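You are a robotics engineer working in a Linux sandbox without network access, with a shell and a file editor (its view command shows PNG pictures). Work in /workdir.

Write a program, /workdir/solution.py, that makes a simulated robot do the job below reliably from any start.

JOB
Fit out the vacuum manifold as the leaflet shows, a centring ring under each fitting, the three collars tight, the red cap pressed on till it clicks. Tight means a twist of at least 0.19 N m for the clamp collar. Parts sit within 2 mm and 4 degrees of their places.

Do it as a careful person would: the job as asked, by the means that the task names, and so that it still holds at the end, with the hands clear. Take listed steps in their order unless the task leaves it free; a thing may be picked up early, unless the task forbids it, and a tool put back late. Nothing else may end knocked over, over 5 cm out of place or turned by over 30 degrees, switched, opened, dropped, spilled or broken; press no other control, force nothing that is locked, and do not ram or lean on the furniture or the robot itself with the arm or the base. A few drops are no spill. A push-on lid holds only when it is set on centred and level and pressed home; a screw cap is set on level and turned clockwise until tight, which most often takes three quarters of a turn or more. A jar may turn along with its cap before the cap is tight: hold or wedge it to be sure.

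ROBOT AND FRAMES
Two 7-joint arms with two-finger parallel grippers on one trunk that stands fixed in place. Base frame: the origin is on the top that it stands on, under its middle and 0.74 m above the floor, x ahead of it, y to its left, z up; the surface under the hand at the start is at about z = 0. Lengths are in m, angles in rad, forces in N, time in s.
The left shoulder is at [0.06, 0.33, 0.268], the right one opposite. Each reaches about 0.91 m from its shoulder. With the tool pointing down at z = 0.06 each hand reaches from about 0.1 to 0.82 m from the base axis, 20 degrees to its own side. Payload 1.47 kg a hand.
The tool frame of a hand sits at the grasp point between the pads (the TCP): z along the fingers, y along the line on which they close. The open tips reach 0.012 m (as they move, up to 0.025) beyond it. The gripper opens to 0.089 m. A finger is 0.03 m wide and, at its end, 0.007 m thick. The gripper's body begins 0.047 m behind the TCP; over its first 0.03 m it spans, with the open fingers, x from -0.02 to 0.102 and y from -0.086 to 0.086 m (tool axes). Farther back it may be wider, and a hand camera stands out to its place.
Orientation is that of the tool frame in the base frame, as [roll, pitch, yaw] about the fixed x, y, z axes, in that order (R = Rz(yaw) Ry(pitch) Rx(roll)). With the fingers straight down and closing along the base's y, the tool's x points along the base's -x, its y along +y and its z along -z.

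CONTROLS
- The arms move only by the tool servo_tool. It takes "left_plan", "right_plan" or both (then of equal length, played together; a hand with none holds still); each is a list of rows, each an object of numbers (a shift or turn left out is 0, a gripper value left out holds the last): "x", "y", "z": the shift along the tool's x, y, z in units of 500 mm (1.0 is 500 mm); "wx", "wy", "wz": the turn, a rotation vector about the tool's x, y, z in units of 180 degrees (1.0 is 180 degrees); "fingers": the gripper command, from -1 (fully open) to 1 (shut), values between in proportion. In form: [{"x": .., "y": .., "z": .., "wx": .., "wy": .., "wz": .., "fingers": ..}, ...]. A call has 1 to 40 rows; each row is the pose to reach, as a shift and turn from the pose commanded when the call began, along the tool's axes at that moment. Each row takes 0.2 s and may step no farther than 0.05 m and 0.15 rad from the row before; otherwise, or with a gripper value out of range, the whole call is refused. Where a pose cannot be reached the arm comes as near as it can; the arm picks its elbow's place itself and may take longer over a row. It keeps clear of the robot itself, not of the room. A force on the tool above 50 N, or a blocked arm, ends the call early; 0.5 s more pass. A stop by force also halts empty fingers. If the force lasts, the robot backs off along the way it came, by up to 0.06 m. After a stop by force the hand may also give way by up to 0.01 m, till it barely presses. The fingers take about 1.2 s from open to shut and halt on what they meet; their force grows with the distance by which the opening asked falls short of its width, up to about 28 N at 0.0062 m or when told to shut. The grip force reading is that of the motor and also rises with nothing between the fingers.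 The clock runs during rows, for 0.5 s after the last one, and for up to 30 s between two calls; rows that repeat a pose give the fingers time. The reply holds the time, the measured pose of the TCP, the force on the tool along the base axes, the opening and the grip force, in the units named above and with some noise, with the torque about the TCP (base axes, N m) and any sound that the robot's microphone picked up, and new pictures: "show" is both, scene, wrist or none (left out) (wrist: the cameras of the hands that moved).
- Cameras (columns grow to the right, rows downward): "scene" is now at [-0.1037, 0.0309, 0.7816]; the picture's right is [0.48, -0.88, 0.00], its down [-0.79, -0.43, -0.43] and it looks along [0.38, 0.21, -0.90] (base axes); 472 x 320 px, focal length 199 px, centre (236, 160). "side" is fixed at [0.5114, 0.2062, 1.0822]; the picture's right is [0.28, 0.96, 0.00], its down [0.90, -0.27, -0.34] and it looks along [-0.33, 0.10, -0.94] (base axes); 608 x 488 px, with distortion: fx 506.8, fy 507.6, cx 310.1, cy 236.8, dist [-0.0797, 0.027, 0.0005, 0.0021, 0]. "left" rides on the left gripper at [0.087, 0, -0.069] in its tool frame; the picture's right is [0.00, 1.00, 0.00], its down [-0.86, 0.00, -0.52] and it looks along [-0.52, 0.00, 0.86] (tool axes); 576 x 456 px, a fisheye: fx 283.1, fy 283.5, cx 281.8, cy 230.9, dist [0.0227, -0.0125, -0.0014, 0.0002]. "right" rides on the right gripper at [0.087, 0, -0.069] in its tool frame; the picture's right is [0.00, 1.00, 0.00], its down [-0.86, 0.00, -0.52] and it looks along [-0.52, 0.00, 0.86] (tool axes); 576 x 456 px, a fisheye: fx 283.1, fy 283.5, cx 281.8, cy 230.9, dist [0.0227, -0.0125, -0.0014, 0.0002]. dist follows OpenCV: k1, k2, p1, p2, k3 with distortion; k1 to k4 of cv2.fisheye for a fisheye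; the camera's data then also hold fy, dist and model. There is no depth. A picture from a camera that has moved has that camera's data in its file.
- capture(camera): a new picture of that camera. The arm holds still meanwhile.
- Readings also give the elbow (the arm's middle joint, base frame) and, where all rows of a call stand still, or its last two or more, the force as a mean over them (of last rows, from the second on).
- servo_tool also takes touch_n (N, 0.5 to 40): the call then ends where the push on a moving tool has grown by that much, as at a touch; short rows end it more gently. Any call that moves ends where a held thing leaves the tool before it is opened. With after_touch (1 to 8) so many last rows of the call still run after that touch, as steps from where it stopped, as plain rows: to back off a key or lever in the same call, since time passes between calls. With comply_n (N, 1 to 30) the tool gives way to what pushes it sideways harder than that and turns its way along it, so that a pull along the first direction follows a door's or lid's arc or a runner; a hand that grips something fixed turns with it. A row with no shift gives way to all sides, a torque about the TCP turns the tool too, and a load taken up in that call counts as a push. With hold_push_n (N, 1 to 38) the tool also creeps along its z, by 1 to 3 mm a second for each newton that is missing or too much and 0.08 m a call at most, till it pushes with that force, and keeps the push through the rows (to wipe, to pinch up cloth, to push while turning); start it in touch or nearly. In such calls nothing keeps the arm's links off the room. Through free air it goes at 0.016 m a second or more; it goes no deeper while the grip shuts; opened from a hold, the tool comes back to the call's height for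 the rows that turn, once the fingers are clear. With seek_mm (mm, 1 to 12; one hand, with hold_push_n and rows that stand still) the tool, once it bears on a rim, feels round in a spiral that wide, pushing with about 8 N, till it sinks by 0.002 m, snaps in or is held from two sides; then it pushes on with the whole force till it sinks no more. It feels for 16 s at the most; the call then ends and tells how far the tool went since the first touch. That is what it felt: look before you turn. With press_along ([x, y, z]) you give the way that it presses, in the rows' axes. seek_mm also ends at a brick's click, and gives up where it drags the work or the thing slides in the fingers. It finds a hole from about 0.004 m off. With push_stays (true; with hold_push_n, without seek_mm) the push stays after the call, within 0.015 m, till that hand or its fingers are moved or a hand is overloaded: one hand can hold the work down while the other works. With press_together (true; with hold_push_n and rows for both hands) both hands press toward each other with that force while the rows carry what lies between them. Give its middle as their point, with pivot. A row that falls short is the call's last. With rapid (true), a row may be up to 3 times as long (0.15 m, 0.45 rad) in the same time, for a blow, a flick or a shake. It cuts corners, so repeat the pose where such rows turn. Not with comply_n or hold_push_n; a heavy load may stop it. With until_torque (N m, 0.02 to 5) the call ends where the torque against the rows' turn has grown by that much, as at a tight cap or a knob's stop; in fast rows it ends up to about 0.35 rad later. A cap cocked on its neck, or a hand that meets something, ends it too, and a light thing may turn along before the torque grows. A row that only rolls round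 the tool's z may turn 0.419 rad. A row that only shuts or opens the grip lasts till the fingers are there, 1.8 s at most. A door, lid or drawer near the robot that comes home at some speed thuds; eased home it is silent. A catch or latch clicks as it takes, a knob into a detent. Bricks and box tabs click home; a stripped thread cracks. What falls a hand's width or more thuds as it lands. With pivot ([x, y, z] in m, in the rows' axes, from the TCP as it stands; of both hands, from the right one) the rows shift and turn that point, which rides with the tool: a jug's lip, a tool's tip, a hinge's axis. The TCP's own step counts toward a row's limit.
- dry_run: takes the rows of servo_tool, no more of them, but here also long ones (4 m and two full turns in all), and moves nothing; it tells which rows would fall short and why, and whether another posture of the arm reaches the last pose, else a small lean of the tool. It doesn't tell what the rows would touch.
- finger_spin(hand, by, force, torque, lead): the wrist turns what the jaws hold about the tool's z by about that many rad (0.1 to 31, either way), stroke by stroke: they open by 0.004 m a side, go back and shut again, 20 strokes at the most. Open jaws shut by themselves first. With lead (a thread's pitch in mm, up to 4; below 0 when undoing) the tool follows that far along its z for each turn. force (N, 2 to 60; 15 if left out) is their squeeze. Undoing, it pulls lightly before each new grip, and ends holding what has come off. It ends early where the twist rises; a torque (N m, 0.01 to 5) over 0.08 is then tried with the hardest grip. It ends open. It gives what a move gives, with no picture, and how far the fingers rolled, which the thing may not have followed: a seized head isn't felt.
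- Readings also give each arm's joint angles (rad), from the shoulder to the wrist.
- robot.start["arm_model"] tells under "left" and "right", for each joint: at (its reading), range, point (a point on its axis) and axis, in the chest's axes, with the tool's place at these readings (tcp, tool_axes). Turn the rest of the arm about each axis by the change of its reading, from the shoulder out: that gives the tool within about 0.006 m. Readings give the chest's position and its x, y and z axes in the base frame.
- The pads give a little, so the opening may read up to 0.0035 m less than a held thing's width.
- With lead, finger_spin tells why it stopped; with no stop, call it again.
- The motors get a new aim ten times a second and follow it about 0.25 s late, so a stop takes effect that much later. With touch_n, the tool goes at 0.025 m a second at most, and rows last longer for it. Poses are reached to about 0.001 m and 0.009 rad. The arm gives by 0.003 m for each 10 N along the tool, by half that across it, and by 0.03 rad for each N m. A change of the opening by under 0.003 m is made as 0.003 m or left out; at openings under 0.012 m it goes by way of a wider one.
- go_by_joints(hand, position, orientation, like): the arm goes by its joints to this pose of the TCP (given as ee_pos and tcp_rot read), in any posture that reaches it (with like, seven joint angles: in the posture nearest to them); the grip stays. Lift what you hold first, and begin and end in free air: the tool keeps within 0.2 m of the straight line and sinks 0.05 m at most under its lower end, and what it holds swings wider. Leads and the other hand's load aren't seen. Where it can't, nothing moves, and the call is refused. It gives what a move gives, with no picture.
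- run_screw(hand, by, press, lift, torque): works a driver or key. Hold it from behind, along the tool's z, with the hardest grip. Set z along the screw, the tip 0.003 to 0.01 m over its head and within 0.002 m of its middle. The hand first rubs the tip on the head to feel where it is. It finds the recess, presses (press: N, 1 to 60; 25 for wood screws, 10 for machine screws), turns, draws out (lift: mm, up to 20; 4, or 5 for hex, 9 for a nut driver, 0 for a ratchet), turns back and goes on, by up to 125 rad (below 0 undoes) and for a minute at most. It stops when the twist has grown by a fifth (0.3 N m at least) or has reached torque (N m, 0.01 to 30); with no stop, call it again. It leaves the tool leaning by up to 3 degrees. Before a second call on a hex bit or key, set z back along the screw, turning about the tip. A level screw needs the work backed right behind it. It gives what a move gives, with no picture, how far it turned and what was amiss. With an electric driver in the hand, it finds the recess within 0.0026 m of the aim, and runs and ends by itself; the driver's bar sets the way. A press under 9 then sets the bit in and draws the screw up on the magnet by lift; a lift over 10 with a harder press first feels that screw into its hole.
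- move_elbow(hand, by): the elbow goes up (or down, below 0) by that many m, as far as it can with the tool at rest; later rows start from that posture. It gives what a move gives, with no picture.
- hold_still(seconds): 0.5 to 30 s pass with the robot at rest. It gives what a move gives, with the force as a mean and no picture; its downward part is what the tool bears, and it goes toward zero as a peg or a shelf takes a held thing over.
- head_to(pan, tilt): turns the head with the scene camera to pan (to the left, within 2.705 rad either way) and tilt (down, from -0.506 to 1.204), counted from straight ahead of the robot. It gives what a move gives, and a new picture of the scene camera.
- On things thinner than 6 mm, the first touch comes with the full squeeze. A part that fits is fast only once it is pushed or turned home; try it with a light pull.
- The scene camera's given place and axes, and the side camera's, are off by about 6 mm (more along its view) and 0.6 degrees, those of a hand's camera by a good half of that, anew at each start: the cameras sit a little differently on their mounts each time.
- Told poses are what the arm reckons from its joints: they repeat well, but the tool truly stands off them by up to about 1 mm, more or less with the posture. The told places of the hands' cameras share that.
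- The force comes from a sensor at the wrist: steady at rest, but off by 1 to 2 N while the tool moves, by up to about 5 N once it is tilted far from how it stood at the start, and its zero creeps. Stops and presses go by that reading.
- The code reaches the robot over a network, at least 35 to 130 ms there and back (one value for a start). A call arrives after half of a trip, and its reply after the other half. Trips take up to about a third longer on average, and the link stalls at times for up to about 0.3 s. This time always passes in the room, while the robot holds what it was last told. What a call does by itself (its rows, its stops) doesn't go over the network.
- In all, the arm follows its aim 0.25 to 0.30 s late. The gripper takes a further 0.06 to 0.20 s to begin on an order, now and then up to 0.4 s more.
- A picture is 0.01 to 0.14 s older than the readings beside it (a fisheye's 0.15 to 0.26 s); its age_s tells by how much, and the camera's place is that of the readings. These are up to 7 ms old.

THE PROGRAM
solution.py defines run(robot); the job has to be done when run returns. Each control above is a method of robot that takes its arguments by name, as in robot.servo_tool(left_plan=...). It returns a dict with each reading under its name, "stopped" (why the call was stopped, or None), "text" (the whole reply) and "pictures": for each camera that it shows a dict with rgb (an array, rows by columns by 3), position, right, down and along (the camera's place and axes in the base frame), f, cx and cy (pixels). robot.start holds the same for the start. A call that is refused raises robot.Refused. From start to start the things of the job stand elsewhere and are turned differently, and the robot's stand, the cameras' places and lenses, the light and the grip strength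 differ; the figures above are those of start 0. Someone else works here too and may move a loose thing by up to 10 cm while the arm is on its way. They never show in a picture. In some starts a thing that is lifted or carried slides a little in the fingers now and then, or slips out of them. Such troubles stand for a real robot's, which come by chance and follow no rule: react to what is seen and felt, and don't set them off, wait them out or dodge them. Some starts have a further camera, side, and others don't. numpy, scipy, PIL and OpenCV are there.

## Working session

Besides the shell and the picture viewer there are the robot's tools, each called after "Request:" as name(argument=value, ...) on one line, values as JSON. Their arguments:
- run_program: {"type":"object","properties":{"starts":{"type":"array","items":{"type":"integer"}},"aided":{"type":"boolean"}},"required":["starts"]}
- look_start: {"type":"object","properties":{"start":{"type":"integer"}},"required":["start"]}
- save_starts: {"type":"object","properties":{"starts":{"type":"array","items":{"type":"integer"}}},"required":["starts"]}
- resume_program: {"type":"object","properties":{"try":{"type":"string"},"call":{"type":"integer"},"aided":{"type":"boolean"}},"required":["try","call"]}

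Start 0 reads:
t: 0.0
left_ee_pos: [0.0682, 0.7307, 0.377]
left_tcp_rot: [3.141, 0.0, 3.142]
left_force: [0.0, 0.0, 0.0]
left_ft_torque: [0.0, 0.0, 0.0]
left_width: 0.0888
left_finger_force: 0.1
left_joint angles: [-1.531, -0.251, -0.016, 1.874, -0.003, 1.517, 1.595]
left_elbow: [0.058, 0.3079, 0.565]
right_ee_pos: [0.4547, 0.0863, 0.2706]
right_tcp_rot: [-3.141, 0.0, 3.141]
right_force: [0.0, 0.0, 0.0]
right_ft_torque: [0.0, 0.0, 0.0]
right_width: 0.0888
right_finger_force: 0.1
right_joint angles: [0.738, 0.339, 0.089, 1.484, -0.031, 1.321, -2.311]
right_elbow: [0.165, -0.2283, 0.5269]
chest position: [0.0001, 0.0, 0.268]
chest axes: [[1.0, 0.0, 0.0], [0.0, 1.0, 0.0], [0.0, 0.0, 1.0]]
head pan, tilt: [0.503, 1.121]
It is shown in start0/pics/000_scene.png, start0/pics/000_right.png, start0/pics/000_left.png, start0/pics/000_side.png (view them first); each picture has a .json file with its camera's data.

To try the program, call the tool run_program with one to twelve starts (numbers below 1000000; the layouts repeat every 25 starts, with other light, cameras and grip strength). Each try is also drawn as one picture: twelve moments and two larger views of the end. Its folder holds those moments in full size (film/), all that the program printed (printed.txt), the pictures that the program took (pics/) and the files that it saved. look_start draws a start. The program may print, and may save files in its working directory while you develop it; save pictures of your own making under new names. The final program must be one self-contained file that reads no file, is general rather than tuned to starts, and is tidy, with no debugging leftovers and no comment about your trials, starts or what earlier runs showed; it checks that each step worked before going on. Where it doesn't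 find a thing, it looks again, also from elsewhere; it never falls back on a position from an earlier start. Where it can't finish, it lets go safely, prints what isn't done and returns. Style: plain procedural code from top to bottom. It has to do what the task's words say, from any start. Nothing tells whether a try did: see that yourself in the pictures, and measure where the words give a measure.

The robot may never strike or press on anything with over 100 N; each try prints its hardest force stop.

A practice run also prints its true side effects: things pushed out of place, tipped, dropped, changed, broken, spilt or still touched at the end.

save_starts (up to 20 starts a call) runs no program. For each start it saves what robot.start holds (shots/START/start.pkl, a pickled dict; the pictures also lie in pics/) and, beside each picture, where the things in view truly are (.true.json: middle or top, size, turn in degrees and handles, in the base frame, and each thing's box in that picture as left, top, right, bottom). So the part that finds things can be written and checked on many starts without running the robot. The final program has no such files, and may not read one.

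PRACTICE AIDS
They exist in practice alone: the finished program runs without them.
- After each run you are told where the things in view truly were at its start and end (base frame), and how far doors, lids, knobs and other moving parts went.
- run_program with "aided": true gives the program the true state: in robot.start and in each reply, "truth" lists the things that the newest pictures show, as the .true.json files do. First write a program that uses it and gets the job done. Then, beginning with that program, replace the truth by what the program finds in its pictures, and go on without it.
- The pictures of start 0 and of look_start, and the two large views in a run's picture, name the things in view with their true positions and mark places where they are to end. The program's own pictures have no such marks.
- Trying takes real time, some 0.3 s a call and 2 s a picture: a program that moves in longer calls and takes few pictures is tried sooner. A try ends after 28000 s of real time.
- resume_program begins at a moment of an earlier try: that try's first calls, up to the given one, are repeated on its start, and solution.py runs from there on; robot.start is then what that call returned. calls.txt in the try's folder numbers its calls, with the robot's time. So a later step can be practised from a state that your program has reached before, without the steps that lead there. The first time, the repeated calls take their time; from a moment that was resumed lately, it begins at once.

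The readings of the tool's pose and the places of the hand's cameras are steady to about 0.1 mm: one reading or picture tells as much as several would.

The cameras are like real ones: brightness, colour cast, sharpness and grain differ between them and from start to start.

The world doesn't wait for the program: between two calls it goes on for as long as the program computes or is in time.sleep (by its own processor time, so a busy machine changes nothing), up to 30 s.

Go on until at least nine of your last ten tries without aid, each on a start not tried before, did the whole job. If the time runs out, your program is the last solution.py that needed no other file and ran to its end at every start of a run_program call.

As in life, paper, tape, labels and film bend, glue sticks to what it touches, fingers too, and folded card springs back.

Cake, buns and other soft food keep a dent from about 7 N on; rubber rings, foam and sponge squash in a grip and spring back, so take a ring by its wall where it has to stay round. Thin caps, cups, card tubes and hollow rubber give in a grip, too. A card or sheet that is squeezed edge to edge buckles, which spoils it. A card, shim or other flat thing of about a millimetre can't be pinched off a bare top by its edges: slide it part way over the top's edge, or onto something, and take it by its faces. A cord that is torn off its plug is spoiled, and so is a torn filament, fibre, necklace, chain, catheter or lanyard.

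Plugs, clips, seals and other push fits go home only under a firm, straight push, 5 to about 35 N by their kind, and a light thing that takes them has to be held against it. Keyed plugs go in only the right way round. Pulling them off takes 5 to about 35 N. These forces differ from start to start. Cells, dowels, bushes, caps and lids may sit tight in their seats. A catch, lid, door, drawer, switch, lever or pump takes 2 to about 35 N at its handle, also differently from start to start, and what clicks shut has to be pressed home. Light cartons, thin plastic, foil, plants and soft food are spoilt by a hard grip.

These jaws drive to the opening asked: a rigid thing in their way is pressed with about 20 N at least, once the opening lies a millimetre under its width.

```bash
cd /workdir; ls -laR . | head -50; for f in start0/pics/*.json; do echo $f; cat $f; echo; done; nproc; free -g; python3 -c "import cv2, scipy, numpy; print(cv2.__version__, scipy.__version__, numpy.__version__)"; pip list 2>/dev/null
```

```text
.:
total 16
drwxr-xr-x  4 agent agent 4096 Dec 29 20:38 .
drwxr-xr-x 22 root  root  4096 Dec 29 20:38 ..
drwxr-xr-x  2 agent agent 4096 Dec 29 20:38 pics
drwxr-xr-x  3 agent agent 4096 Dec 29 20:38 start0

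./pics:
total 8
drwxr-xr-x 2 agent agent 4096 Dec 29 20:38 .
drwxr-xr-x 4 agent agent 4096 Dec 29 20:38 ..

./start0:
total 12
drwxr-xr-x 3 agent agent 4096 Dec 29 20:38 .
drwxr-xr-x 4 agent agent 4096 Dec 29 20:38 ..
drwxr-xr-x 2 agent agent 4096 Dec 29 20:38 pics

./start0/pics:
total 1420
drwxr-xr-x 2 agent agent   4096 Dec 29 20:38 .
drwxr-xr-x 3 agent agent   4096 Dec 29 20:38 ..
-rw-r--r-- 1 agent agent    273 Jan  1  1970 000_left.json
-rw-r--r-- 1 agent agent 379160 Jan  1  1970 000_left.png
-rw-r--r-- 1 agent agent    272 Jan  1  1970 000_right.json
-rw-r--r-- 1 agent agent 361059 Jan  1  1970 000_right.png
-rw-r--r-- 1 agent agent    199 Jan  1  1970 000_scene.json
-rw-r--r-- 1 agent agent 240263 Jan  1  1970 000_scene.png
-rw-r--r-- 1 agent agent    273 Jan  1  1970 000_side.json
-rw-r--r-- 1 agent agent 438999 Jan  1  1970 000_side.png
start0/pics/000_left.json
{"position": [-0.0187, 0.7298, 0.4467], "right": [-0.0015, 1.0, 0.0009], "down": [0.8558, 0.0008, 0.5172], "along": [0.5172, 0.0016, -0.8558], "f": 283.1, "cx": 281.8, "cy": 230.9, "fy": 283.5, "dist": [0.0227, -0.0125, -0.0014, 0.0002], "model": "fisheye", "age_s": 0.249}
start0/pics/000_right.json
{"position": [0.3684, 0.086, 0.3399], "right": [-0.0017, 1.0, -0.0001], "down": [0.8563, 0.0015, 0.5165], "along": [0.5165, 0.0008, -0.8563], "f": 283.1, "cx": 281.8, "cy": 230.9, "fy": 283.5, "dist": [0.0227, -0.0125, -0.0014, 0.0002], "model": "fisheye", "age_s": 0.192}
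start0/pics/000_scene.json
{"position": [-0.1037, 0.0309, 0.7816], "right": [0.4811, -0.8767, 0.0], "down": [-0.7895, -0.4333, -0.4347], "along": [0.3811, 0.2092, -0.9006], "f": 199.4, "cx": 236.0, "cy": 160.0, "age_s": 0.118}
start0/pics/000_side.json
{"position": [0.5114, 0.2062, 1.0822], "right": [0.2833, 0.959, 0.0], "down": [0.9013, -0.2662, -0.3418], "along": [-0.3278, 0.0968, -0.9398], "f": 506.8, "cx": 310.1, "cy": 236.8, "fy": 507.6, "dist": [-0.0797, 0.027, 0.0005, 0.0021, 0], "model": "radial", "age_s": 0.103}
2
               total        used        free      shared  buff/cache   available
Mem:               3           0           3           0           0           3
Swap:              0           0           0
4.12.0 1.16.1 2.3.5
```

View /workdir/start0/pics/000_scene.png

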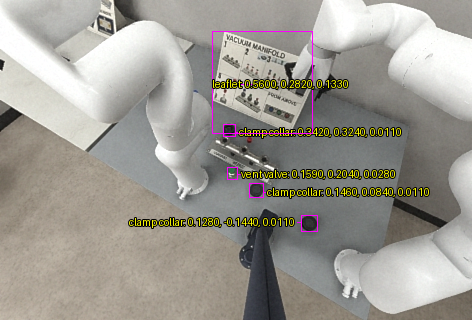

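View /workdir/start0/pics/000_right.png

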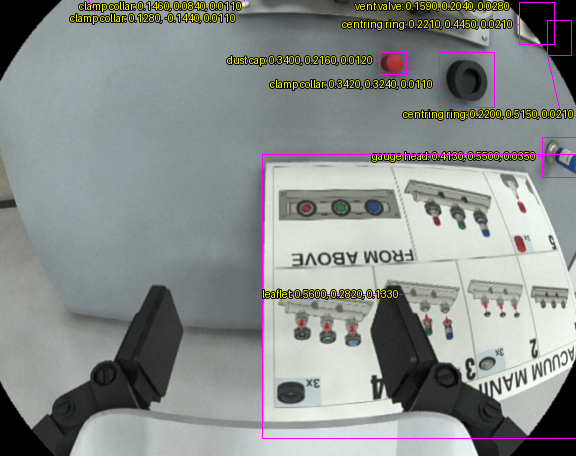

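View /workdir/start0/pics/000_left.png

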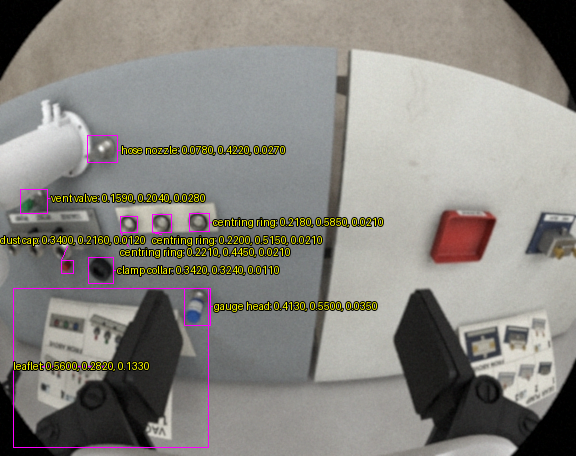

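View /workdir/start0/pics/000_side.png

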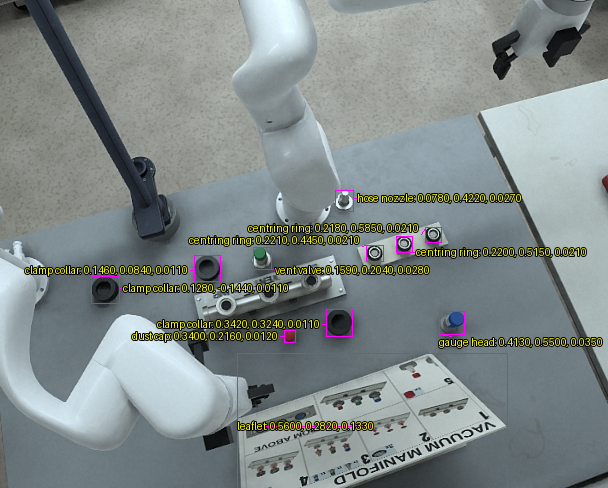

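Request:
save_starts(starts=[0,1,2,3,4,5,6,7,8,9,10,11,12,13,14,15,16,17,18,19])

```text
shots/0: start.pkl, pics/000_scene.true.json, pics/000_right.true.json, pics/000_left.true.json, pics/000_side.true.json
shots/1: start.pkl, pics/000_scene.true.json, pics/000_right.true.json, pics/000_left.true.json, pics/000_side.true.json
shots/2: start.pkl, pics/000_scene.true.json, pics/000_right.true.json, pics/000_left.true.json, pics/000_side.true.json
shots/3: start.pkl, pics/000_scene.true.json, pics/000_right.true.json, pics/000_left.true.json, pics/000_side.true.json
shots/4: start.pkl, pics/000_scene.true.json, pics/000_right.true.json, pics/000_left.true.json, pics/000_side.true.json
shots/5: start.pkl, pics/000_scene.true.json, pics/000_right.true.json, pics/000_left.true.json, pics/000_side.true.json
shots/6: start.pkl, pics/000_scene.true.json, pics/000_right.true.json, pics/000_left.true.json, pics/000_side.true.json
shots/7: start.pkl, pics/000_scene.true.json, pics/000_right.true.json, pics/000_left.true.json, pics/000_side.true.json
shots/8: start.pkl, pics/000_scene.true.json, pics/000_right.true.json, pics/000_left.true.json, pics/000_side.true.json
shots/9: start.pkl, pics/000_scene.true.json, pics/000_right.true.json, pics/000_left.true.json, pics/000_side.true.json
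shots/10: start.pkl, pics/000_scene.true.json, pics/000_right.true.json, pics/000_left.true.json, pics/000_side.true.json
shots/11: start.pkl, pics/000_scene.true.json, pics/000_right.true.json, pics/000_left.true.json, pics/000_side.true.json
shots/12: start.pkl, pics/000_scene.true.json, pics/000_right.true.json, pics/000_left.true.json, pics/000_side.true.json
shots/13: start.pkl, pics/000_scene.true.json, pics/000_right.true.json, pics/000_left.true.json, pics/000_side.true.json
shots/14: start.pkl, pics/000_scene.true.json, pics/000_right.true.json, pics/000_left.true.json, pics/000_side.true.json
shots/15: start.pkl, pics/000_scene.true.json, pics/000_right.true.json, pics/000_left.true.json, pics/000_side.true.json
shots/16: start.pkl, pics/000_scene.true.json, pics/000_right.true.json, pics/000_left.true.json, pics/000_side.true.json
start 17: the simulator could not run this start; take another
shots/18: start.pkl, pics/000_scene.true.json, pics/000_right.true.json, pics/000_left.true.json, pics/000_side.true.json
shots/19: start.pkl, pics/000_scene.true.json, pics/000_right.true.json, pics/000_left.true.json, pics/000_side.true.json
```

Request:
save_starts(starts=[20,21,22,23,24])

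```text
shots/20: start.pkl, pics/000_scene.true.json, pics/000_right.true.json, pics/000_left.true.json, pics/000_side.true.json
shots/21: start.pkl, pics/000_scene.true.json, pics/000_right.true.json, pics/000_left.true.json, pics/000_side.true.json
shots/22: start.pkl, pics/000_scene.true.json, pics/000_right.true.json, pics/000_left.true.json, pics/000_side.true.json
shots/23: start.pkl, pics/000_scene.true.json, pics/000_right.true.json, pics/000_left.true.json, pics/000_side.true.json
shots/24: start.pkl, pics/000_scene.true.json, pics/000_right.true.json, pics/000_left.true.json, pics/000_side.true.json
```

```bash
cd /workdir; ls shots/0 shots/0/pics; cat shots/0/pics/000_side.true.json; echo; python3 -c "
import pickle
s=pickle.load(open('shots/0/start.pkl','rb'))
for k,v in s.items():
    if k=='pictures':
        for c,p in v.items(): print(c,{a:(b.shape if a=='rgb' else b) for a,b in p.items()})
    else: print(k,':',v)
"
```

```text
shots/0:
pics
start.pkl

shots/0/pics:
000_left.json
000_left.png
000_left.true.json
000_right.json
000_right.png
000_right.true.json
000_scene.json
000_scene.png
000_scene.true.json
000_side.json
000_side.png
000_side.true.json
{"time_s": 0.0, "things": [{"name": "centring ring", "centre": [0.218, 0.585, 0.021], "size": [0.036, 0.034, 0.01], "yaw": -89.0, "tilt": 0, "foot_top_z": [0.016, 0.026], "box": [425, 227, 441, 242]}, {"name": "gauge head", "centre": [0.413, 0.55, 0.035], "size": [0.04, 0.04, 0.069], "yaw": -71.0, "tilt": 0, "foot_top_z": [0.0, 0.069], "box": [439, 311, 464, 334]}, {"name": "centring ring", "centre": [0.22, 0.515, 0.021], "size": [0.036, 0.034, 0.01], "yaw": -89.0, "tilt": 0, "foot_top_z": [0.016, 0.026], "box": [396, 236, 412, 252]}, {"name": "vent valve", "centre": [0.159, 0.204, 0.028], "size": [0.04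, 0.04, 0.055], "yaw": 100.0, "tilt": 0, "foot_top_z": [0.0, 0.055], "box": [253, 247, 271, 269]}, {"name": "centring ring", "centre": [0.221, 0.445, 0.021], "size": [0.036, 0.034, 0.01], "yaw": -89.0, "tilt": 0, "foot_top_z": [0.016, 0.026], "box": [366, 245, 383, 261]}, {"name": "hose nozzle", "centre": [0.078, 0.422, 0.027], "size": [0.04, 0.04, 0.054], "yaw": 116.0, "tilt": 0, "foot_top_z": [0.0, 0.054], "box": [335, 190, 353, 211]}, {"name": "clamp collar", "centre": [0.146, 0.084, 0.011], "size": [0.054, 0.054, 0.022], "yaw": 93.0, "tilt": 0, "foot_top_z": [0.0, 0.022], "box": [194, 255, 220, 281]}, {"name": "clamp collar", "centre": [0.128, -0.144, 0.011], "size": [0.054, 0.054, 0.022], "yaw": -121.0, "tilt": 0, "foot_top_z": [0.0, 0.022], "box": [91, 276, 119, 303]}, {"name": "clamp collar", "centre": [0.342, 0.324, 0.011], "size": [0.054, 0.054, 0.022], "yaw": 102.0, "tilt": 0, "foot_top_z": [0.0, 0.022], "box": [326, 309, 352, 336]}, {"name": "dust cap", "centre": [0.34, 0.216, 0.012], "size": [0.021, 0.021, 0.023], "yaw": -76.0, "tilt": 0, "foot_top_z": [0.0, 0.023], "box": [284, 330, 295, 342]}, {"name": "leaflet", "centre": [0.56, 0.282, 0.133], "size": [0.42, 0.193, 0.265], "yaw": -89.0, "tilt": 0, "foot_top_z": [0.0, 0.265], "box": [237, 353, 507, 495]}]}
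stopped : None
text : t: 0.0
left_ee_pos: [0.0682, 0.7307, 0.377]
left_tcp_rot: [3.141, 0.0, 3.142]
left_force: [0.0, 0.0, 0.0]
left_ft_torque: [0.0, 0.0, 0.0]
left_width: 0.0888
left_finger_force: 0.1
left_joint angles: [-1.531, -0.251, -0.016, 1.874, -0.003, 1.517, 1.595]
left_elbow: [0.058, 0.3079, 0.565]
right_ee_pos: [0.4547, 0.0863, 0.2706]
right_tcp_rot: [-3.141, 0.0, 3.141]
right_force: [0.0, 0.0, 0.0]
right_ft_torque: [0.0, 0.0, 0.0]
right_width: 0.0888
right_finger_force: 0.1
right_joint angles: [0.738, 0.339, 0.089, 1.484, -0.031, 1.321, -2.311]
right_elbow: [0.165, -0.2283, 0.5269]
chest position: [0.0001, 0.0, 0.268]
chest axes: [[1.0, 0.0, 0.0], [0.0, 1.0, 0.0], [0.0, 0.0, 1.0]]
head pan, tilt: [0.503, 1.121]
t : 0.0
left_ee_pos : [0.0682, 0.7307, 0.377]
left_tcp_rot : [3.141, 0.0, 3.142]
left_force : [0.0, 0.0, 0.0]
left_ft_torque : [0.0, 0.0, 0.0]
left_width : 0.0888
left_finger_force : 0.1
left_joint angles : [-1.531, -0.251, -0.016, 1.874, -0.003, 1.517, 1.595]
left_elbow : [0.058, 0.3079, 0.565]
right_ee_pos : [0.4547, 0.0863, 0.2706]
right_tcp_rot : [-3.141, 0.0, 3.141]
right_force : [0.0, 0.0, 0.0]
right_ft_torque : [0.0, 0.0, 0.0]
right_width : 0.0888
right_finger_force : 0.1
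right_joint angles : [0.738, 0.339, 0.089, 1.484, -0.031, 1.321, -2.311]
right_elbow : [0.165, -0.2283, 0.5269]
chest position : [0.0001, 0.0, 0.268]
chest axes : [[1.0, 0.0, 0.0], [0.0, 1.0, 0.0], [0.0, 0.0, 1.0]]
head pan, tilt : [0.503, 1.121]
scene {'position': array([-0.1037,  0.0309,  0.7816]), 'right': array([ 0.4811, -0.8767,  0.    ]), 'down': array([-0.7895, -0.4333, -0.4347]), 'along': array([ 0.3811,  0.2092, -0.9006]), 'f': 199.4, 'cx': 236.0, 'cy': 160.0, 'age_s': 0.118, 'rgb': (320, 472, 3)}
right {'position': array([0.3684, 0.086 , 0.3399]), 'right': array([-1.7e-03,  1.0e+00, -1.0e-04]), 'down': array([0.8563, 0.0015, 0.5165]), 'along': array([ 5.165e-01,  8.000e-04, -8.563e-01]), 'f': 283.1, 'cx': 281.8, 'cy': 230.9, 'fy': 283.5, 'dist': array([ 0.0227, -0.0125, -0.0014,  0.0002]), 'model': 'fisheye', 'age_s': 0.192, 'rgb': (456, 576, 3)}
left {'position': array([-0.0187,  0.7298,  0.4467]), 'right': array([-1.5e-03,  1.0e+00,  9.0e-04]), 'down': array([8.558e-01, 8.000e-04, 5.172e-01]), 'along': array([ 0.5172,  0.0016, -0.8558]), 'f': 283.1, 'cx': 281.8, 'cy': 230.9, 'fy': 283.5, 'dist': array([ 0.0227, -0.0125, -0.0014,  0.0002]), 'model': 'fisheye', 'age_s': 0.249, 'rgb': (456, 576, 3)}
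side {'position': array([0.5114, 0.2062, 1.0822]), 'right': array([0.2833, 0.959 , 0.    ]), 'down': array([ 0.9013, -0.2662, -0.3418]), 'along': array([-0.3278,  0.0968, -0.9398]), 'f': 506.8, 'cx': 310.1, 'cy': 236.8, 'fy': 507.6, 'dist': array([-0.0797,  0.027 ,  0.0005,  0.0021,  0.    ]), 'model': 'radial', 'age_s': 0.103, 'rgb': (488, 608, 3)}
arm_model : {'left': {'at': [-1.531, -0.25045, -0.01641, 1.87483, -0.00367, 1.51652, 1.59506], 'range': [[-3.05433, 3.05433], [-2.02458, 2.05949], [-3.05433, 3.05433], [-0.05236, 3.15905], [-3.05433, 3.05433], [-1.65806, 3.10669], [-3.05433, 3.05433]], 'point': [[0.06, 0.33, 0.0], [0.06, 0.33, 0.0], [0.0571, 0.2574, 0.2839], [0.0583, 0.3083, 0.2969], [0.0663, 0.6544, 0.356], [0.0663, 0.6544, 0.356], [0.0682, 0.7304, 0.259]], 'axis': [[0.0, 0.0, -1.0], [-0.9992, 0.0398, 0.0], [0.0099, 0.2476, -0.9688], [-0.9997, 0.0239, -0.0041], [-0.0241, -0.9983, 0.0535], [-0.9997, 0.0241, -0.0004], [-0.0004, -0.0006, 1.0]], 'slides': [False, False, False, False, False, False, False], 'tcp': [0.0682, 0.7305, 0.1092], 'tool_axes': [[-1.0, -0.0001, -0.0004], [-0.0001, 1.0, 0.0006], [0.0004, 0.0006, -1.0]]}, 'right': {'at': [0.7388, 0.33824, 0.08988, 1.48318, -0.03089, 1.32191, -2.31064], 'range': [[-3.05433, 3.05433], [-2.02458, 2.05949], [-3.05433, 3.05433], [-0.05236, 3.15905], [-3.05433, 3.05433], [-1.65806, 3.10669], [-3.05433, 3.05433]], 'point': [[0.06, -0.33, 0.0], [0.06, -0.33, 0.0], [0.1319, -0.2645, 0.2764], [0.1652, -0.2278, 0.2591], [0.4035, 0.0299, 0.2496], [0.4035, 0.0299, 0.2496], [0.4547, 0.086, 0.1526]], 'axis': [[0.0, 0.0, 1.0], [-0.6734, 0.7393, 0.0], [0.2454, 0.2235, 0.9433], [-0.7333, 0.6793, 0.0298], [0.6532, 0.7159, -0.2468], [-0.7388, 0.674, -0.0001], [-0.0002, -0.0005, -1.0]], 'slides': [False, False, False, False, False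, False, False], 'tcp': [0.4547, 0.0859, 0.0028], 'tool_axes': [[-1.0, -0.0002, 0.0002], [-0.0002, 1.0, -0.0005], [-0.0002, -0.0005, -1.0]]}}
```

```bash
cd /workdir; python3 -c "
import pickle,json,glob,os
for i in range(25):
    if not os.path.exists(f'shots/{i}/start.pkl'): continue
    s=pickle.load(open(f'shots/{i}/start.pkl','rb'))
    print(i, s['left_ee_pos'], s['right_ee_pos'], list(s['pictures']), s.get('head pan, tilt'), s['chest position'])
    seen={}
    for f in glob.glob(f'shots/{i}/pics/*.true.json'):
        d=json.load(open(f))
        for t in (d if isinstance(d,list) else d.get('things')):
            k=json.dumps({a:b for a,b in t.items() if 'box' not in a})
            seen[k]=1
    for k in sorted(seen): print('    ',k)
" | head -120
```

```text
0 [0.0682, 0.7307, 0.377] [0.4547, 0.0863, 0.2706] ['scene', 'right', 'left', 'side'] [0.503, 1.121] [0.0001, 0.0, 0.268]
     {"name": "centring ring", "centre": [0.218, 0.585, 0.021], "size": [0.036, 0.034, 0.01], "yaw": -89.0, "tilt": 0, "foot_top_z": [0.016, 0.026]}
     {"name": "centring ring", "centre": [0.22, 0.515, 0.021], "size": [0.036, 0.034, 0.01], "yaw": -89.0, "tilt": 0, "foot_top_z": [0.016, 0.026]}
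     {"name": "centring ring", "centre": [0.221, 0.445, 0.021], "size": [0.036, 0.034, 0.01], "yaw": -89.0, "tilt": 0, "foot_top_z": [0.016, 0.026]}
     {"name": "clamp collar", "centre": [0.128, -0.144, 0.011], "size": [0.054, 0.054, 0.022], "yaw": -121.0, "tilt": 0, "foot_top_z": [0.0, 0.022]}
     {"name": "clamp collar", "centre": [0.146, 0.084, 0.011], "size": [0.054, 0.054, 0.022], "yaw": 93.0, "tilt": 0, "foot_top_z": [0.0, 0.022]}
     {"name": "clamp collar", "centre": [0.342, 0.324, 0.011], "size": [0.054, 0.054, 0.022], "yaw": 102.0, "tilt": 0, "foot_top_z": [0.0, 0.022]}
     {"name": "dust cap", "centre": [0.34, 0.216, 0.012], "size": [0.021, 0.021, 0.023], "yaw": -76.0, "tilt": 0, "foot_top_z": [0.0, 0.023]}
     {"name": "gauge head", "centre": [0.413, 0.55, 0.035], "size": [0.04, 0.04, 0.069], "yaw": -71.0, "tilt": 0, "foot_top_z": [0.0, 0.069]}
     {"name": "hose nozzle", "centre": [0.078, 0.422, 0.027], "size": [0.04, 0.04, 0.054], "yaw": 116.0, "tilt": 0, "foot_top_z": [0.0, 0.054]}
     {"name": "leaflet", "centre": [0.56, 0.282, 0.133], "size": [0.42, 0.193, 0.265], "yaw": -89.0, "tilt": 0, "foot_top_z": [0.0, 0.265]}
     {"name": "vent valve", "centre": [0.159, 0.204, 0.028], "size": [0.04, 0.04, 0.055], "yaw": 100.0, "tilt": 0, "foot_top_z": [0.0, 0.055]}
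1 [0.3899, -0.0375, 0.3188] [0.36, -0.5301, 0.3256] ['scene', 'right', 'left', 'side'] [-0.267, 1.127] [0.0, 0.0001, 0.2682]
     {"name": "centring ring", "centre": [0.105, -0.06, 0.021], "size": [0.036, 0.034, 0.01], "yaw": -11.0, "tilt": 0, "foot_top_z": [0.016, 0.026]}
     {"name": "centring ring", "centre": [0.174, -0.073, 0.021], "size": [0.036, 0.034, 0.01], "yaw": -11.0, "tilt": 0, "foot_top_z": [0.016, 0.026]}
     {"name": "centring ring", "centre": [0.243, -0.086, 0.021], "size": [0.036, 0.034, 0.01], "yaw": -11.0, "tilt": 0, "foot_top_z": [0.016, 0.026]}
     {"name": "clamp collar", "centre": [0.289, -0.428, 0.011], "size": [0.054, 0.054, 0.022], "yaw": -149.0, "tilt": 0, "foot_top_z": [0.0, 0.022]}
     {"name": "clamp collar", "centre": [0.414, -0.319, 0.011], "size": [0.054, 0.054, 0.022], "yaw": 156.0, "tilt": 0, "foot_top_z": [0.0, 0.022]}
     {"name": "clamp collar", "centre": [0.533, -0.366, 0.011], "size": [0.054, 0.054, 0.022], "yaw": -134.0, "tilt": 0, "foot_top_z": [0.0, 0.022]}
     {"name": "dust cap", "centre": [0.456, -0.545, 0.012], "size": [0.021, 0.021, 0.023], "yaw": 48.0, "tilt": 0, "foot_top_z": [0.0, 0.023]}
     {"name": "gauge head", "centre": [0.038, -0.112, 0.035], "size": [0.04, 0.04, 0.069], "yaw": 68.0, "tilt": 0, "foot_top_z": [0.0, 0.069]}
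     {"name": "hose nozzle", "centre": [0.091, 0.072, 0.027], "size": [0.04, 0.04, 0.054], "yaw": 55.0, "tilt": 0, "foot_top_z": [0.0, 0.054]}
     {"name": "leaflet", "centre": [0.527, -0.029, 0.133], "size": [0.42, 0.193, 0.265], "yaw": -57.0, "tilt": 0, "foot_top_z": [0.0, 0.265]}
     {"name": "ring stand", "centre": [0.174, -0.073, 0.011], "size": [0.2, 0.056, 0.021], "yaw": -11.0, "tilt": 0, "foot_top_z": [0.0, 0.021]}
     {"name": "vent valve", "centre": [0.38, -0.178, 0.028], "size": [0.04, 0.04, 0.055], "yaw": -41.0, "tilt": 0, "foot_top_z": [0.0, 0.055]}
2 [0.3416, 0.4105, 0.3478] [0.5123, 0.0207, 0.281] ['scene', 'right', 'left', 'side'] [0.499, 1.065] [-0.0, 0.0001, 0.2681]
     {"name": "centring ring", "centre": [0.371, 0.349, 0.021], "size": [0.036, 0.034, 0.01], "yaw": -115.0, "tilt": 0, "foot_top_z": [0.016, 0.026]}
     {"name": "centring ring", "centre": [0.4, 0.413, 0.021], "size": [0.036, 0.034, 0.01], "yaw": -115.0, "tilt": 0, "foot_top_z": [0.016, 0.026]}
     {"name": "centring ring", "centre": [0.429, 0.476, 0.021], "size": [0.036, 0.034, 0.01], "yaw": -115.0, "tilt": 0, "foot_top_z": [0.016, 0.026]}
     {"name": "clamp collar", "centre": [0.134, -0.02, 0.011], "size": [0.054, 0.054, 0.022], "yaw": -71.0, "tilt": 0, "foot_top_z": [0.0, 0.022]}
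     {"name": "clamp collar", "centre": [0.228, 0.055, 0.011], "size": [0.054, 0.054, 0.022], "yaw": 128.0, "tilt": 0, "foot_top_z": [0.0, 0.022]}
     {"name": "clamp collar", "centre": [0.401, 0.104, 0.011], "size": [0.054, 0.054, 0.022], "yaw": 137.0, "tilt": 0, "foot_top_z": [0.0, 0.022]}
     {"name": "dust cap", "centre": [0.135, 0.201, 0.012], "size": [0.021, 0.021, 0.023], "yaw": -21.0, "tilt": 0, "foot_top_z": [0.0, 0.023]}
     {"name": "gauge head", "centre": [0.357, 0.172, 0.035], "size": [0.04, 0.04, 0.069], "yaw": -98.0, "tilt": 0, "foot_top_z": [0.0, 0.069]}
     {"name": "hose nozzle", "centre": [0.558, 0.581, 0.027], "size": [0.04, 0.04, 0.054], "yaw": 102.0, "tilt": 0, "foot_top_z": [0.0, 0.054]}
     {"name": "leaflet", "centre": [0.611, -0.011, 0.133], "size": [0.42, 0.193, 0.265], "yaw": -134.0, "tilt": 0, "foot_top_z": [0.0, 0.265]}
     {"name": "ring stand", "centre": [0.4, 0.413, 0.011], "size": [0.2, 0.056, 0.021], "yaw": -115.0, "tilt": 0, "foot_top_z": [0.0, 0.021]}
     {"name": "vent valve", "centre": [0.166, 0.251, 0.028], "size": [0.04, 0.04, 0.055], "yaw": -79.0, "tilt": 0, "foot_top_z": [0.0, 0.055]}
3 [0.0691, 0.7303, 0.2726] [0.4623, 0.0173, 0.3476] ['scene', 'right', 'left', 'side'] [0.653, 0.962] [-0.0001, 0.0001, 0.268]
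     {"name": "centring ring", "centre": [0.215, 0.61, 0.021], "size": [0.036, 0.034, 0.01], "yaw": -76.0, "tilt": 0, "foot_top_z": [0.016, 0.026]}
     {"name": "centring ring", "centre": [0.232, 0.542, 0.021], "size": [0.036, 0.034, 0.01], "yaw": -76.0, "tilt": 0, "foot_top_z": [0.016, 0.026]}
     {"name": "centring ring", "centre": [0.249, 0.474, 0.021], "size": [0.036, 0.034, 0.01], "yaw": -76.0, "tilt": 0, "foot_top_z": [0.016, 0.026]}
     {"name": "clamp collar", "centre": [0.205, 0.006, 0.011], "size": [0.054, 0.054, 0.022], "yaw": 138.0, "tilt": 0, "foot_top_z": [0.0, 0.022]}
     {"name": "clamp collar", "centre": [0.258, -0.239, 0.011], "size": [0.054, 0.054, 0.022], "yaw": 104.0, "tilt": 0, "foot_top_z": [0.0, 0.022]}
     {"name": "clamp collar", "centre": [0.346, 0.156, 0.011], "size": [0.054, 0.054, 0.022], "yaw": 14.0, "tilt": 0, "foot_top_z": [0.0, 0.022]}
     {"name": "dust cap", "centre": [0.097, 0.001, 0.012], "size": [0.021, 0.021, 0.023], "yaw": -141.0, "tilt": 0, "foot_top_z": [0.0, 0.023]}
     {"name": "gauge head", "centre": [0.359, 0.495, 0.035], "size": [0.04, 0.04, 0.069], "yaw": 62.0, "tilt": 0, "foot_top_z": [0.0, 0.069]}
     {"name": "hose nozzle", "centre": [0.402, 0.579, 0.027], "size": [0.04, 0.04, 0.054], "yaw": -66.0, "tilt": 0, "foot_top_z": [0.0, 0.054]}
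     {"name": "leaflet", "centre": [0.557, 0.115, 0.133], "size": [0.42, 0.193, 0.265], "yaw": -103.0, "tilt": 0, "foot_top_z": [0.0, 0.265]}
     {"name": "ring stand", "centre": [0.232, 0.542, 0.011], "size": [0.2, 0.056, 0.021], "yaw": -76.0, "tilt": 0, "foot_top_z": [0.0, 0.021]}
     {"name": "vent valve", "centre": [0.08, 0.598, 0.028], "size": [0.04, 0.04, 0.055], "yaw": -137.0, "tilt": 0, "foot_top_z": [0.0, 0.055]}
4 [0.3678, 0.5352, 0.377] [0.4628, 0.0112, 0.2726] ['scene', 'right', 'left', 'side'] [0.305, 1.066] [-0.0001, -0.0001, 0.2679]
     {"name": "centring ring", "centre": [0.348, 0.406, 0.021], "size": [0.036, 0.034, 0.01], "yaw": -133.0, "tilt": 0, "foot_top_z": [0.016, 0.026]}
     {"name": "centring ring", "centre": [0.396, 0.456, 0.021], "size": [0.036, 0.034, 0.01], "yaw": -133.0, "tilt": 0, "foot_top_z": [0.016, 0.026]}
     {"name": "centring ring", "centre": [0.445, 0.507, 0.021], "size": [0.036, 0.034, 0.01], "yaw": -133.0, "tilt": 0, "foot_top_z": [0.016, 0.026]}
     {"name": "clamp collar", "centre": [0.127, 0.184, 0.011], "size": [0.054, 0.054, 0.022], "yaw": 115.0, "tilt": 0, "foot_top_z": [0.0, 0.022]}
     {"name": "clamp collar", "centre": [0.194, 0.272, 0.011], "size": [0.054, 0.054, 0.022], "yaw": 51.0, "tilt": 0, "foot_top_z": [0.0, 0.022]}
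     {"name": "clamp collar", "centre": [0.215, 0.034, 0.011], "size": [0.054, 0.054, 0.022], "yaw": 64.0, "tilt": 0, "foot_top_z": [0.0, 0.022]}
     {"name": "dust cap", "centre": [0.099, 0.017, 0.012], "size": [0.021, 0.021, 0.023], "yaw": -133.0, "tilt": 0, "foot_top_z": [0.0, 0.023]}
     {"name": "gauge head", "centre": [0.401, 0.1, 0.035], "size": [0.04, 0.04, 0.069], "yaw": 36.0, "tilt": 0, "foot_top_z": [0.0, 0.069]}
     {"name": "hose nozzle", "centre": [0.596, 0.341, 0.027], "size": [0.04, 0.04, 0.054], "yaw": 49.0, "tilt": 0, "foot_top_z": [0.0, 0.054]}
     {"name": "leaflet", "centre": [0.543, -0.045, 0.133], "size": [0.42, 0.193, 0.265], "yaw": -147.0, "tilt": 0, "foot_top_z": [0.0, 0.265]}
     {"name": "ring stand", "centre": [0.396, 0.456, 0.011], "size": [0.2, 0.056, 0.021], "yaw": -133.0, "tilt": 0, "foot_top_z": [0.0, 0.021]}
     {"name": "vent valve", "centre": [0.478, 0.423, 0.028], "size": [0.04, 0.04, 0.055], "yaw": -78.0, "tilt": 0, "foot_top_z": [0.0, 0.055]}
5 [0.3737, 0.4679, 0.3714] [0.4623, 0.0178, 0.3139] ['scene', 'right', 'left', 'side'] [0.208, 1.134] [0.0001, -0.0, 0.2679]
     {"name": "centring ring", "centre": [0.436, 0.322, 0.021], "size": [0.036, 0.034, 0.01], "yaw": -149.0, "tilt": 0, "foot_top_z": [0.016, 0.026]}
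     {"name": "centring ring", "centre": [0.496, 0.358, 0.021], "size": [0.036, 0.034, 0.01], "yaw": -149.0, "tilt": 0, "foot_top_z": [0.016, 0.026]}
     {"name": "centring ring", "centre": [0.556, 0.395, 0.021], "size": [0.036, 0.034, 0.01], "yaw": -149.0, "tilt": 0, "foot_top_z": [0.016, 0.026]}
     {"name": "clamp collar", "centre": [0.06, -0.087, 0.011], "size": [0.054, 0.054, 0.022], "yaw": -153.0, "tilt": 0, "foot_top_z": [0.0, 0.022]}
     {"name": "clamp collar", "centre": [0.114, 0.007, 0.011], "size": [0.054, 0.054, 0.022], "yaw": 69.0, "tilt": 0, "foot_top_z": [0.0, 0.022]}
     {"name": "clamp collar", "centre": [0.293, 0.096, 0.011], "size": [0.054, 0.054, 0.022], "yaw": 173.0, "tilt": 0, "foot_top_z": [0.0, 0.022]}
     {"name": "dust cap", "centre": [0.244, 0.007, 0.012], "size": [0.021, 0.021, 0.023], "yaw": -170.0, "tilt": 0, "foot_top_z": [0.0, 0.023]}
     {"name": "gauge head", "centre": [0.183, 0.225, 0.035], "size": [0.04, 0.04, 0.069], "yaw": -7.0, "tilt": 0, "foot_top_z": [0.0, 0.069]}
     {"name": "hose nozzle", "centre": [0.422, 0.171, 0.027], "size": [0.04, 0.04, 0.054], "yaw": 67.0, "tilt": 0, "foot_top_z": [0.0, 0.054]}
     {"name": "leaflet", "centre": [0.495, -0.113, 0.133], "size": [0.42, 0.193, 0.265], "yaw": -134.0, "tilt": 0, "foot_top_z": [0.0, 0.265]}
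     {"name": "ring stand", "centre": [0.496, 0.358, 0.011], "size": [0.2, 0.056, 0.021], "yaw": -149.0, "tilt": 0, "foot_top_z": [0.0, 0.021]}
     {"name": "vent valve", "centre": [0.326, 0.452, 0.028], "size": [0.04, 0.04, 0.055], "yaw": 143.0, "tilt": 0, "foot_top_z": [0.0, 0.055]}
6 [0.412, 0.491, 0.2883] [0.3848, 0.0726, 0.3612] ['scene', 'right', 'left', 'side'] [0.339, 1.1] [-0.0002, 0.0001, 0.268]
     {"name": "centring ring", "centre": [0.379, 0.452, 0.021], "size": [0.036, 0.034, 0.01], "yaw": -118.0, "tilt": 0, "foot_top_z": [0.016, 0.026]}
     {"name": "centring ring", "centre": [0.412, 0.513, 0.021], "size": [0.036, 0.034, 0.01], "yaw": -118.0, "tilt": 0, "foot_top_z": [0.016, 0.026]}
     {"name": "centring ring", "centre": [0.445, 0.575, 0.021], "size": [0.036, 0.034, 0.01], "yaw": -118.0, "tilt": 0, "foot_top_z": [0.016, 0.026]}
     {"name": "clamp collar", "centre": [0.073, 0.099, 0.011], "size": [0.054, 0.054, 0.022], "yaw": 77.0, "tilt": 0, "foot_top_z": [0.0, 0.022]}
     {"name": "clamp collar", "centre": [0.163, -0.055, 0.011], "size": [0.054, 0.054, 0.022], "yaw": 77.0, "tilt": 0, "foot_top_z": [0.0, 0.022]}
     {"name": "clamp collar", "centre": [0.238, 0.029, 0.011], "size": [0.054, 0.054, 0.022], "yaw": 85.0, "tilt": 0, "foot_top_z": [0.0, 0.022]}
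     {"name": "dust cap", "centre": [0.105, 0.011, 0.012], "size": [0.021, 0.021, 0.023], "yaw": 128.0, "tilt": 0, "foot_top_z": [0.0, 0.023]}
     {"name": "gauge head", "centre": [0.518, 0.29, 0.035], "size": [0.04, 0.04, 0.069], "yaw": 7.0, "tilt": 0, "foot_top_z": [0.0, 0.069]}
     {"name": "hose nozzle", "centre": [0.576, 0.599, 0.027], "size": [0.04, 0.04, 0.054], "yaw": -9.0, "tilt": 0, "foot_top_z": [0.0, 0.054]}
     {"name": "leaflet", "centre": [0.473, -0.058, 0.133], "size": [0.42, 0.193, 0.265], "yaw": -136.0, "tilt": 0, "foot_top_z": [0.0, 0.265]}
     {"name": "ring stand", "centre": [0.412, 0.513, 0.011], "size": [0.2, 0.056, 0.021], "yaw": -118.0, "tilt": 0, "foot_top_z": [0.0, 0.021]}
     {"name": "vent valve", "centre": [0.475, 0.193, 0.028], "size": [0.04, 0.04, 0.055], "yaw": -8.0, "tilt": 0, "foot_top_z": [0.0, 0.055]}
7 [0.3886, -0.0457, 0.2946] [0.3798, -0.4422, 0.3426] ['scene', 'right', 'left', 'side'] [-0.424, 1.199] [0.0001, 0.0001, 0.268]
     {"name": "centring ring", "centre": [0.129, -0.045, 0.021], "size": [0.036, 0.034, 0.01], "yaw": -40.0, "tilt": 0, "foot_top_z": [0.016, 0.026]}
     {"name": "centring ring", "centre": [0.183, -0.09, 0.021], "size": [0.036, 0.034, 0.01], "yaw": -40.0, "tilt": 0, "foot_top_z": [0.016, 0.026]}
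     {"name": "centring ring", "centre": [0.237, -0.134, 0.021], "size": [0.036, 0.034, 0.01], "yaw": -40.0, "tilt": 0, "foot_top_z": [0.016, 0.026]}
     {"name": "clamp collar", "centre": [0.242, -0.473, 0.011], "size": [0.054, 0.054, 0.022], "yaw": -109.0, "tilt": 0, "foot_top_z": [0.0, 0.022]}
     {"name": "clamp collar", "centre": [0.448, -0.294, 0.011], "size": [0.054, 0.054, 0.022], "yaw": -62.0, "tilt": 0, "foot_top_z": [0.0, 0.022]}
     {"name": "clamp collar", "centre": [0.513, -0.373, 0.011], "size": [0.054, 0.054, 0.022], "yaw": -94.0, "tilt": 0, "foot_top_z": [0.0, 0.022]}
     {"name": "dust cap", "centre": [0.449, -0.495, 0.012], "size": [0.021, 0.021, 0.023], "yaw": -148.0, "tilt": 0, "foot_top_z": [0.0, 0.023]}
     {"name": "gauge head", "centre": [0.102, -0.125, 0.035], "size": [0.04, 0.04, 0.069], "yaw": 48.0, "tilt": 0, "foot_top_z": [0.0, 0.069]}
     {"name": "hose nozzle", "centre": [0.212, 0.022, 0.027], "size": [0.04, 0.04, 0.054], "yaw": -107.0, "tilt": 0, "foot_top_z": [0.0, 0.054]}
     {"name": "leaflet", "centre": [0.56, -0.025, 0.133], "size": [0.42, 0.193, 0.265], "yaw": -50.0, "tilt": 0, "foot_top_z": [0.0, 0.265]}
     {"name": "ring stand", "centre": [0.183, -0.089, 0.011], "size": [0.2, 0.056, 0.021], "yaw": -40.0, "tilt": 0, "foot_top_z": [0.0, 0.021]}
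     {"name": "vent valve", "centre": [-0.12, -0.068, 0.028], "size": [0.04, 0.04, 0.055], "yaw": 74.0, "tilt": 0, "foot_top_z": [0.0, 0.055]}
8 [0.3988, 0.5017, 0.3058] [0.3893, 0.0396, 0.3063] ['scene', 'right', 'left', 'side'] [0.199, 1.023] [-0.0, 0.0001, 0.268]
     {"name": "centring ring", "centre": [0.382, 0.346, 0.021], "size": [0.036, 0.034, 0.01], "yaw": -140.0, "tilt": 0, "foot_top_z": [0.016, 0.026]}
     {"name": "centring ring", "centre": [0.436, 0.391, 0.021], "size": [0.036, 0.034, 0.01], "yaw": -140.0, "tilt": 0, "foot_top_z": [0.016, 0.026]}
     {"name": "centring ring", "centre": [0.49, 0.436, 0.021], "size": [0.036, 0.034, 0.01], "yaw": -140.0, "tilt": 0, "foot_top_z": [0.016, 0.026]}
     {"name": "clamp collar", "centre": [0.215, -0.097, 0.011], "size": [0.054, 0.054, 0.022], "yaw": 42.0, "tilt": 0, "foot_top_z": [0.0, 0.022]}
     {"name": "clamp collar", "centre": [0.289, -0.146, 0.011], "size": [0.054, 0.054, 0.022], "yaw": 128.0, "tilt": 0, "foot_top_z": [0.0, 0.022]}
     {"name": "clamp collar", "centre": [0.371, 0.15, 0.011], "size": [0.054, 0.054, 0.022], "yaw": 24.0, "tilt": 0, "foot_top_z": [0.0, 0.022]}
     {"name": "dust cap", "centre": [0.262, 0.04, 0.012], "size": [0.021, 0.021, 0.023], "yaw": 64.0, "tilt": 0, "foot_top_z": [0.0, 0.023]}
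     {"name": "gauge head", "centre": [0.529, 0.56, 0.035], "size": [0.04, 0.04, 0.069], "yaw": -156.0, "tilt": 0, "foot_top_z": [0.0, 0.069]}
     {"name": "hose nozzle", "centre": [0.478, 0.198, 0.027], "size": [0.04, 0.04, 0.054], "yaw": -158.0, "tilt": 0, "foot_top_z": [0.0, 0.054]}
     {"name": "leaflet", "centre": [0.614, -0.029, 0.133], "size": [0.42, 0.193, 0.265], "yaw": -134.0, "tilt": 0, "foot_top_z": [0.0, 0.265]}
     {"name": "ring stand", "centre": [0.436, 0.391, 0.011], "size": [0.2, 0.056, 0.021], "yaw": -140.0, "tilt": 0, "foot_top_z": [0.0, 0.021]}
     {"name": "vent valve", "centre": [0.232, 0.348, 0.028], "size": [0.04, 0.04, 0.055], "yaw": -115.0, "tilt": 0, "foot_top_z": [0.0, 0.055]}
9 [0.4384, 0.4674, 0.2845] [0.4619, 0.0295, 0.3042] ['scene', 'right', 'left', 'side'] [0.499, 1.147] [-0.0002, -0.0, 0.2678]
     {"name": "centring ring", "centre": [0.342, 0.493, 0.021], "size": [0.036, 0.034, 0.01], "yaw": -161.0, "tilt": 0, "foot_top_z": [0.016, 0.026]}
     {"name": "centring ring", "centre": [0.408, 0.516, 0.021], "size": [0.036, 0.034, 0.01], "yaw": -161.0, "tilt": 0, "foot_top_z": [0.016, 0.026]}
     {"name": "centring ring", "centre": [0.474, 0.539, 0.021], "size": [0.036, 0.034, 0.01], "yaw": -161.0, "tilt": 0, "foot_top_z": [0.016, 0.026]}Traceback (most recent call last):
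  File "<string>", line 13, in <module>
    for k in sorted(seen): print('    ',k)
                           ~~~~~^^^^^^^^^^
BrokenPipeError: [Errno 32] Broken pipe
```

```bash
cd /workdir; mkdir -p v; cat > mont.py <<'E'
import sys, cv2, numpy as np
def mont(files, out, cols=3, scale=1.0, labels=None):
    ims=[cv2.imread(f) if isinstance(f,str) else f for f in files]
    ims=[cv2.resize(i,None,fx=scale,fy=scale,interpolation=cv2.INTER_CUBIC if scale>1 else cv2.INTER_AREA) if scale!=1 else i for i in ims]
    H=max(i.shape[0] for i in ims); W=max(i.shape[1] for i in ims)
    rows=(len(ims)+cols-1)//cols
    M=np.zeros((rows*H,cols*W,3),np.uint8)
    for k,i in enumerate(ims):
        r,c=divmod(k,cols)
        M[r*H:r*H+i.shape[0],c*W:c*W+i.shape[1]]=i
        l=labels[k] if labels else (files[k][-24:] if isinstance(files[k],str) else str(k))
        cv2.putText(M,str(l),(c*W+3,r*H+14),0,0.45,(0,255,255),1)
    cv2.imwrite(out,M)
if __name__=='__main__':
    mont(sys.argv[4:],sys.argv[1],int(sys.argv[2]),float(sys.argv[3]))
E
python3 mont.py v/a.png 3 0.9 shots/{1,2,3,4,5,6,7,8,9}/pics/000_side.png
python3 -c "
import cv2
i=cv2.imread('shots/0/pics/000_right.png')[140:440,250:576]
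i=cv2.rotate(i,cv2.ROTATE_180)
cv2.imwrite('v/b.png',cv2.resize(i,None,fx=3.5,fy=3.5,interpolation=cv2.INTER_CUBIC))
"
```

```text
(no output)
```

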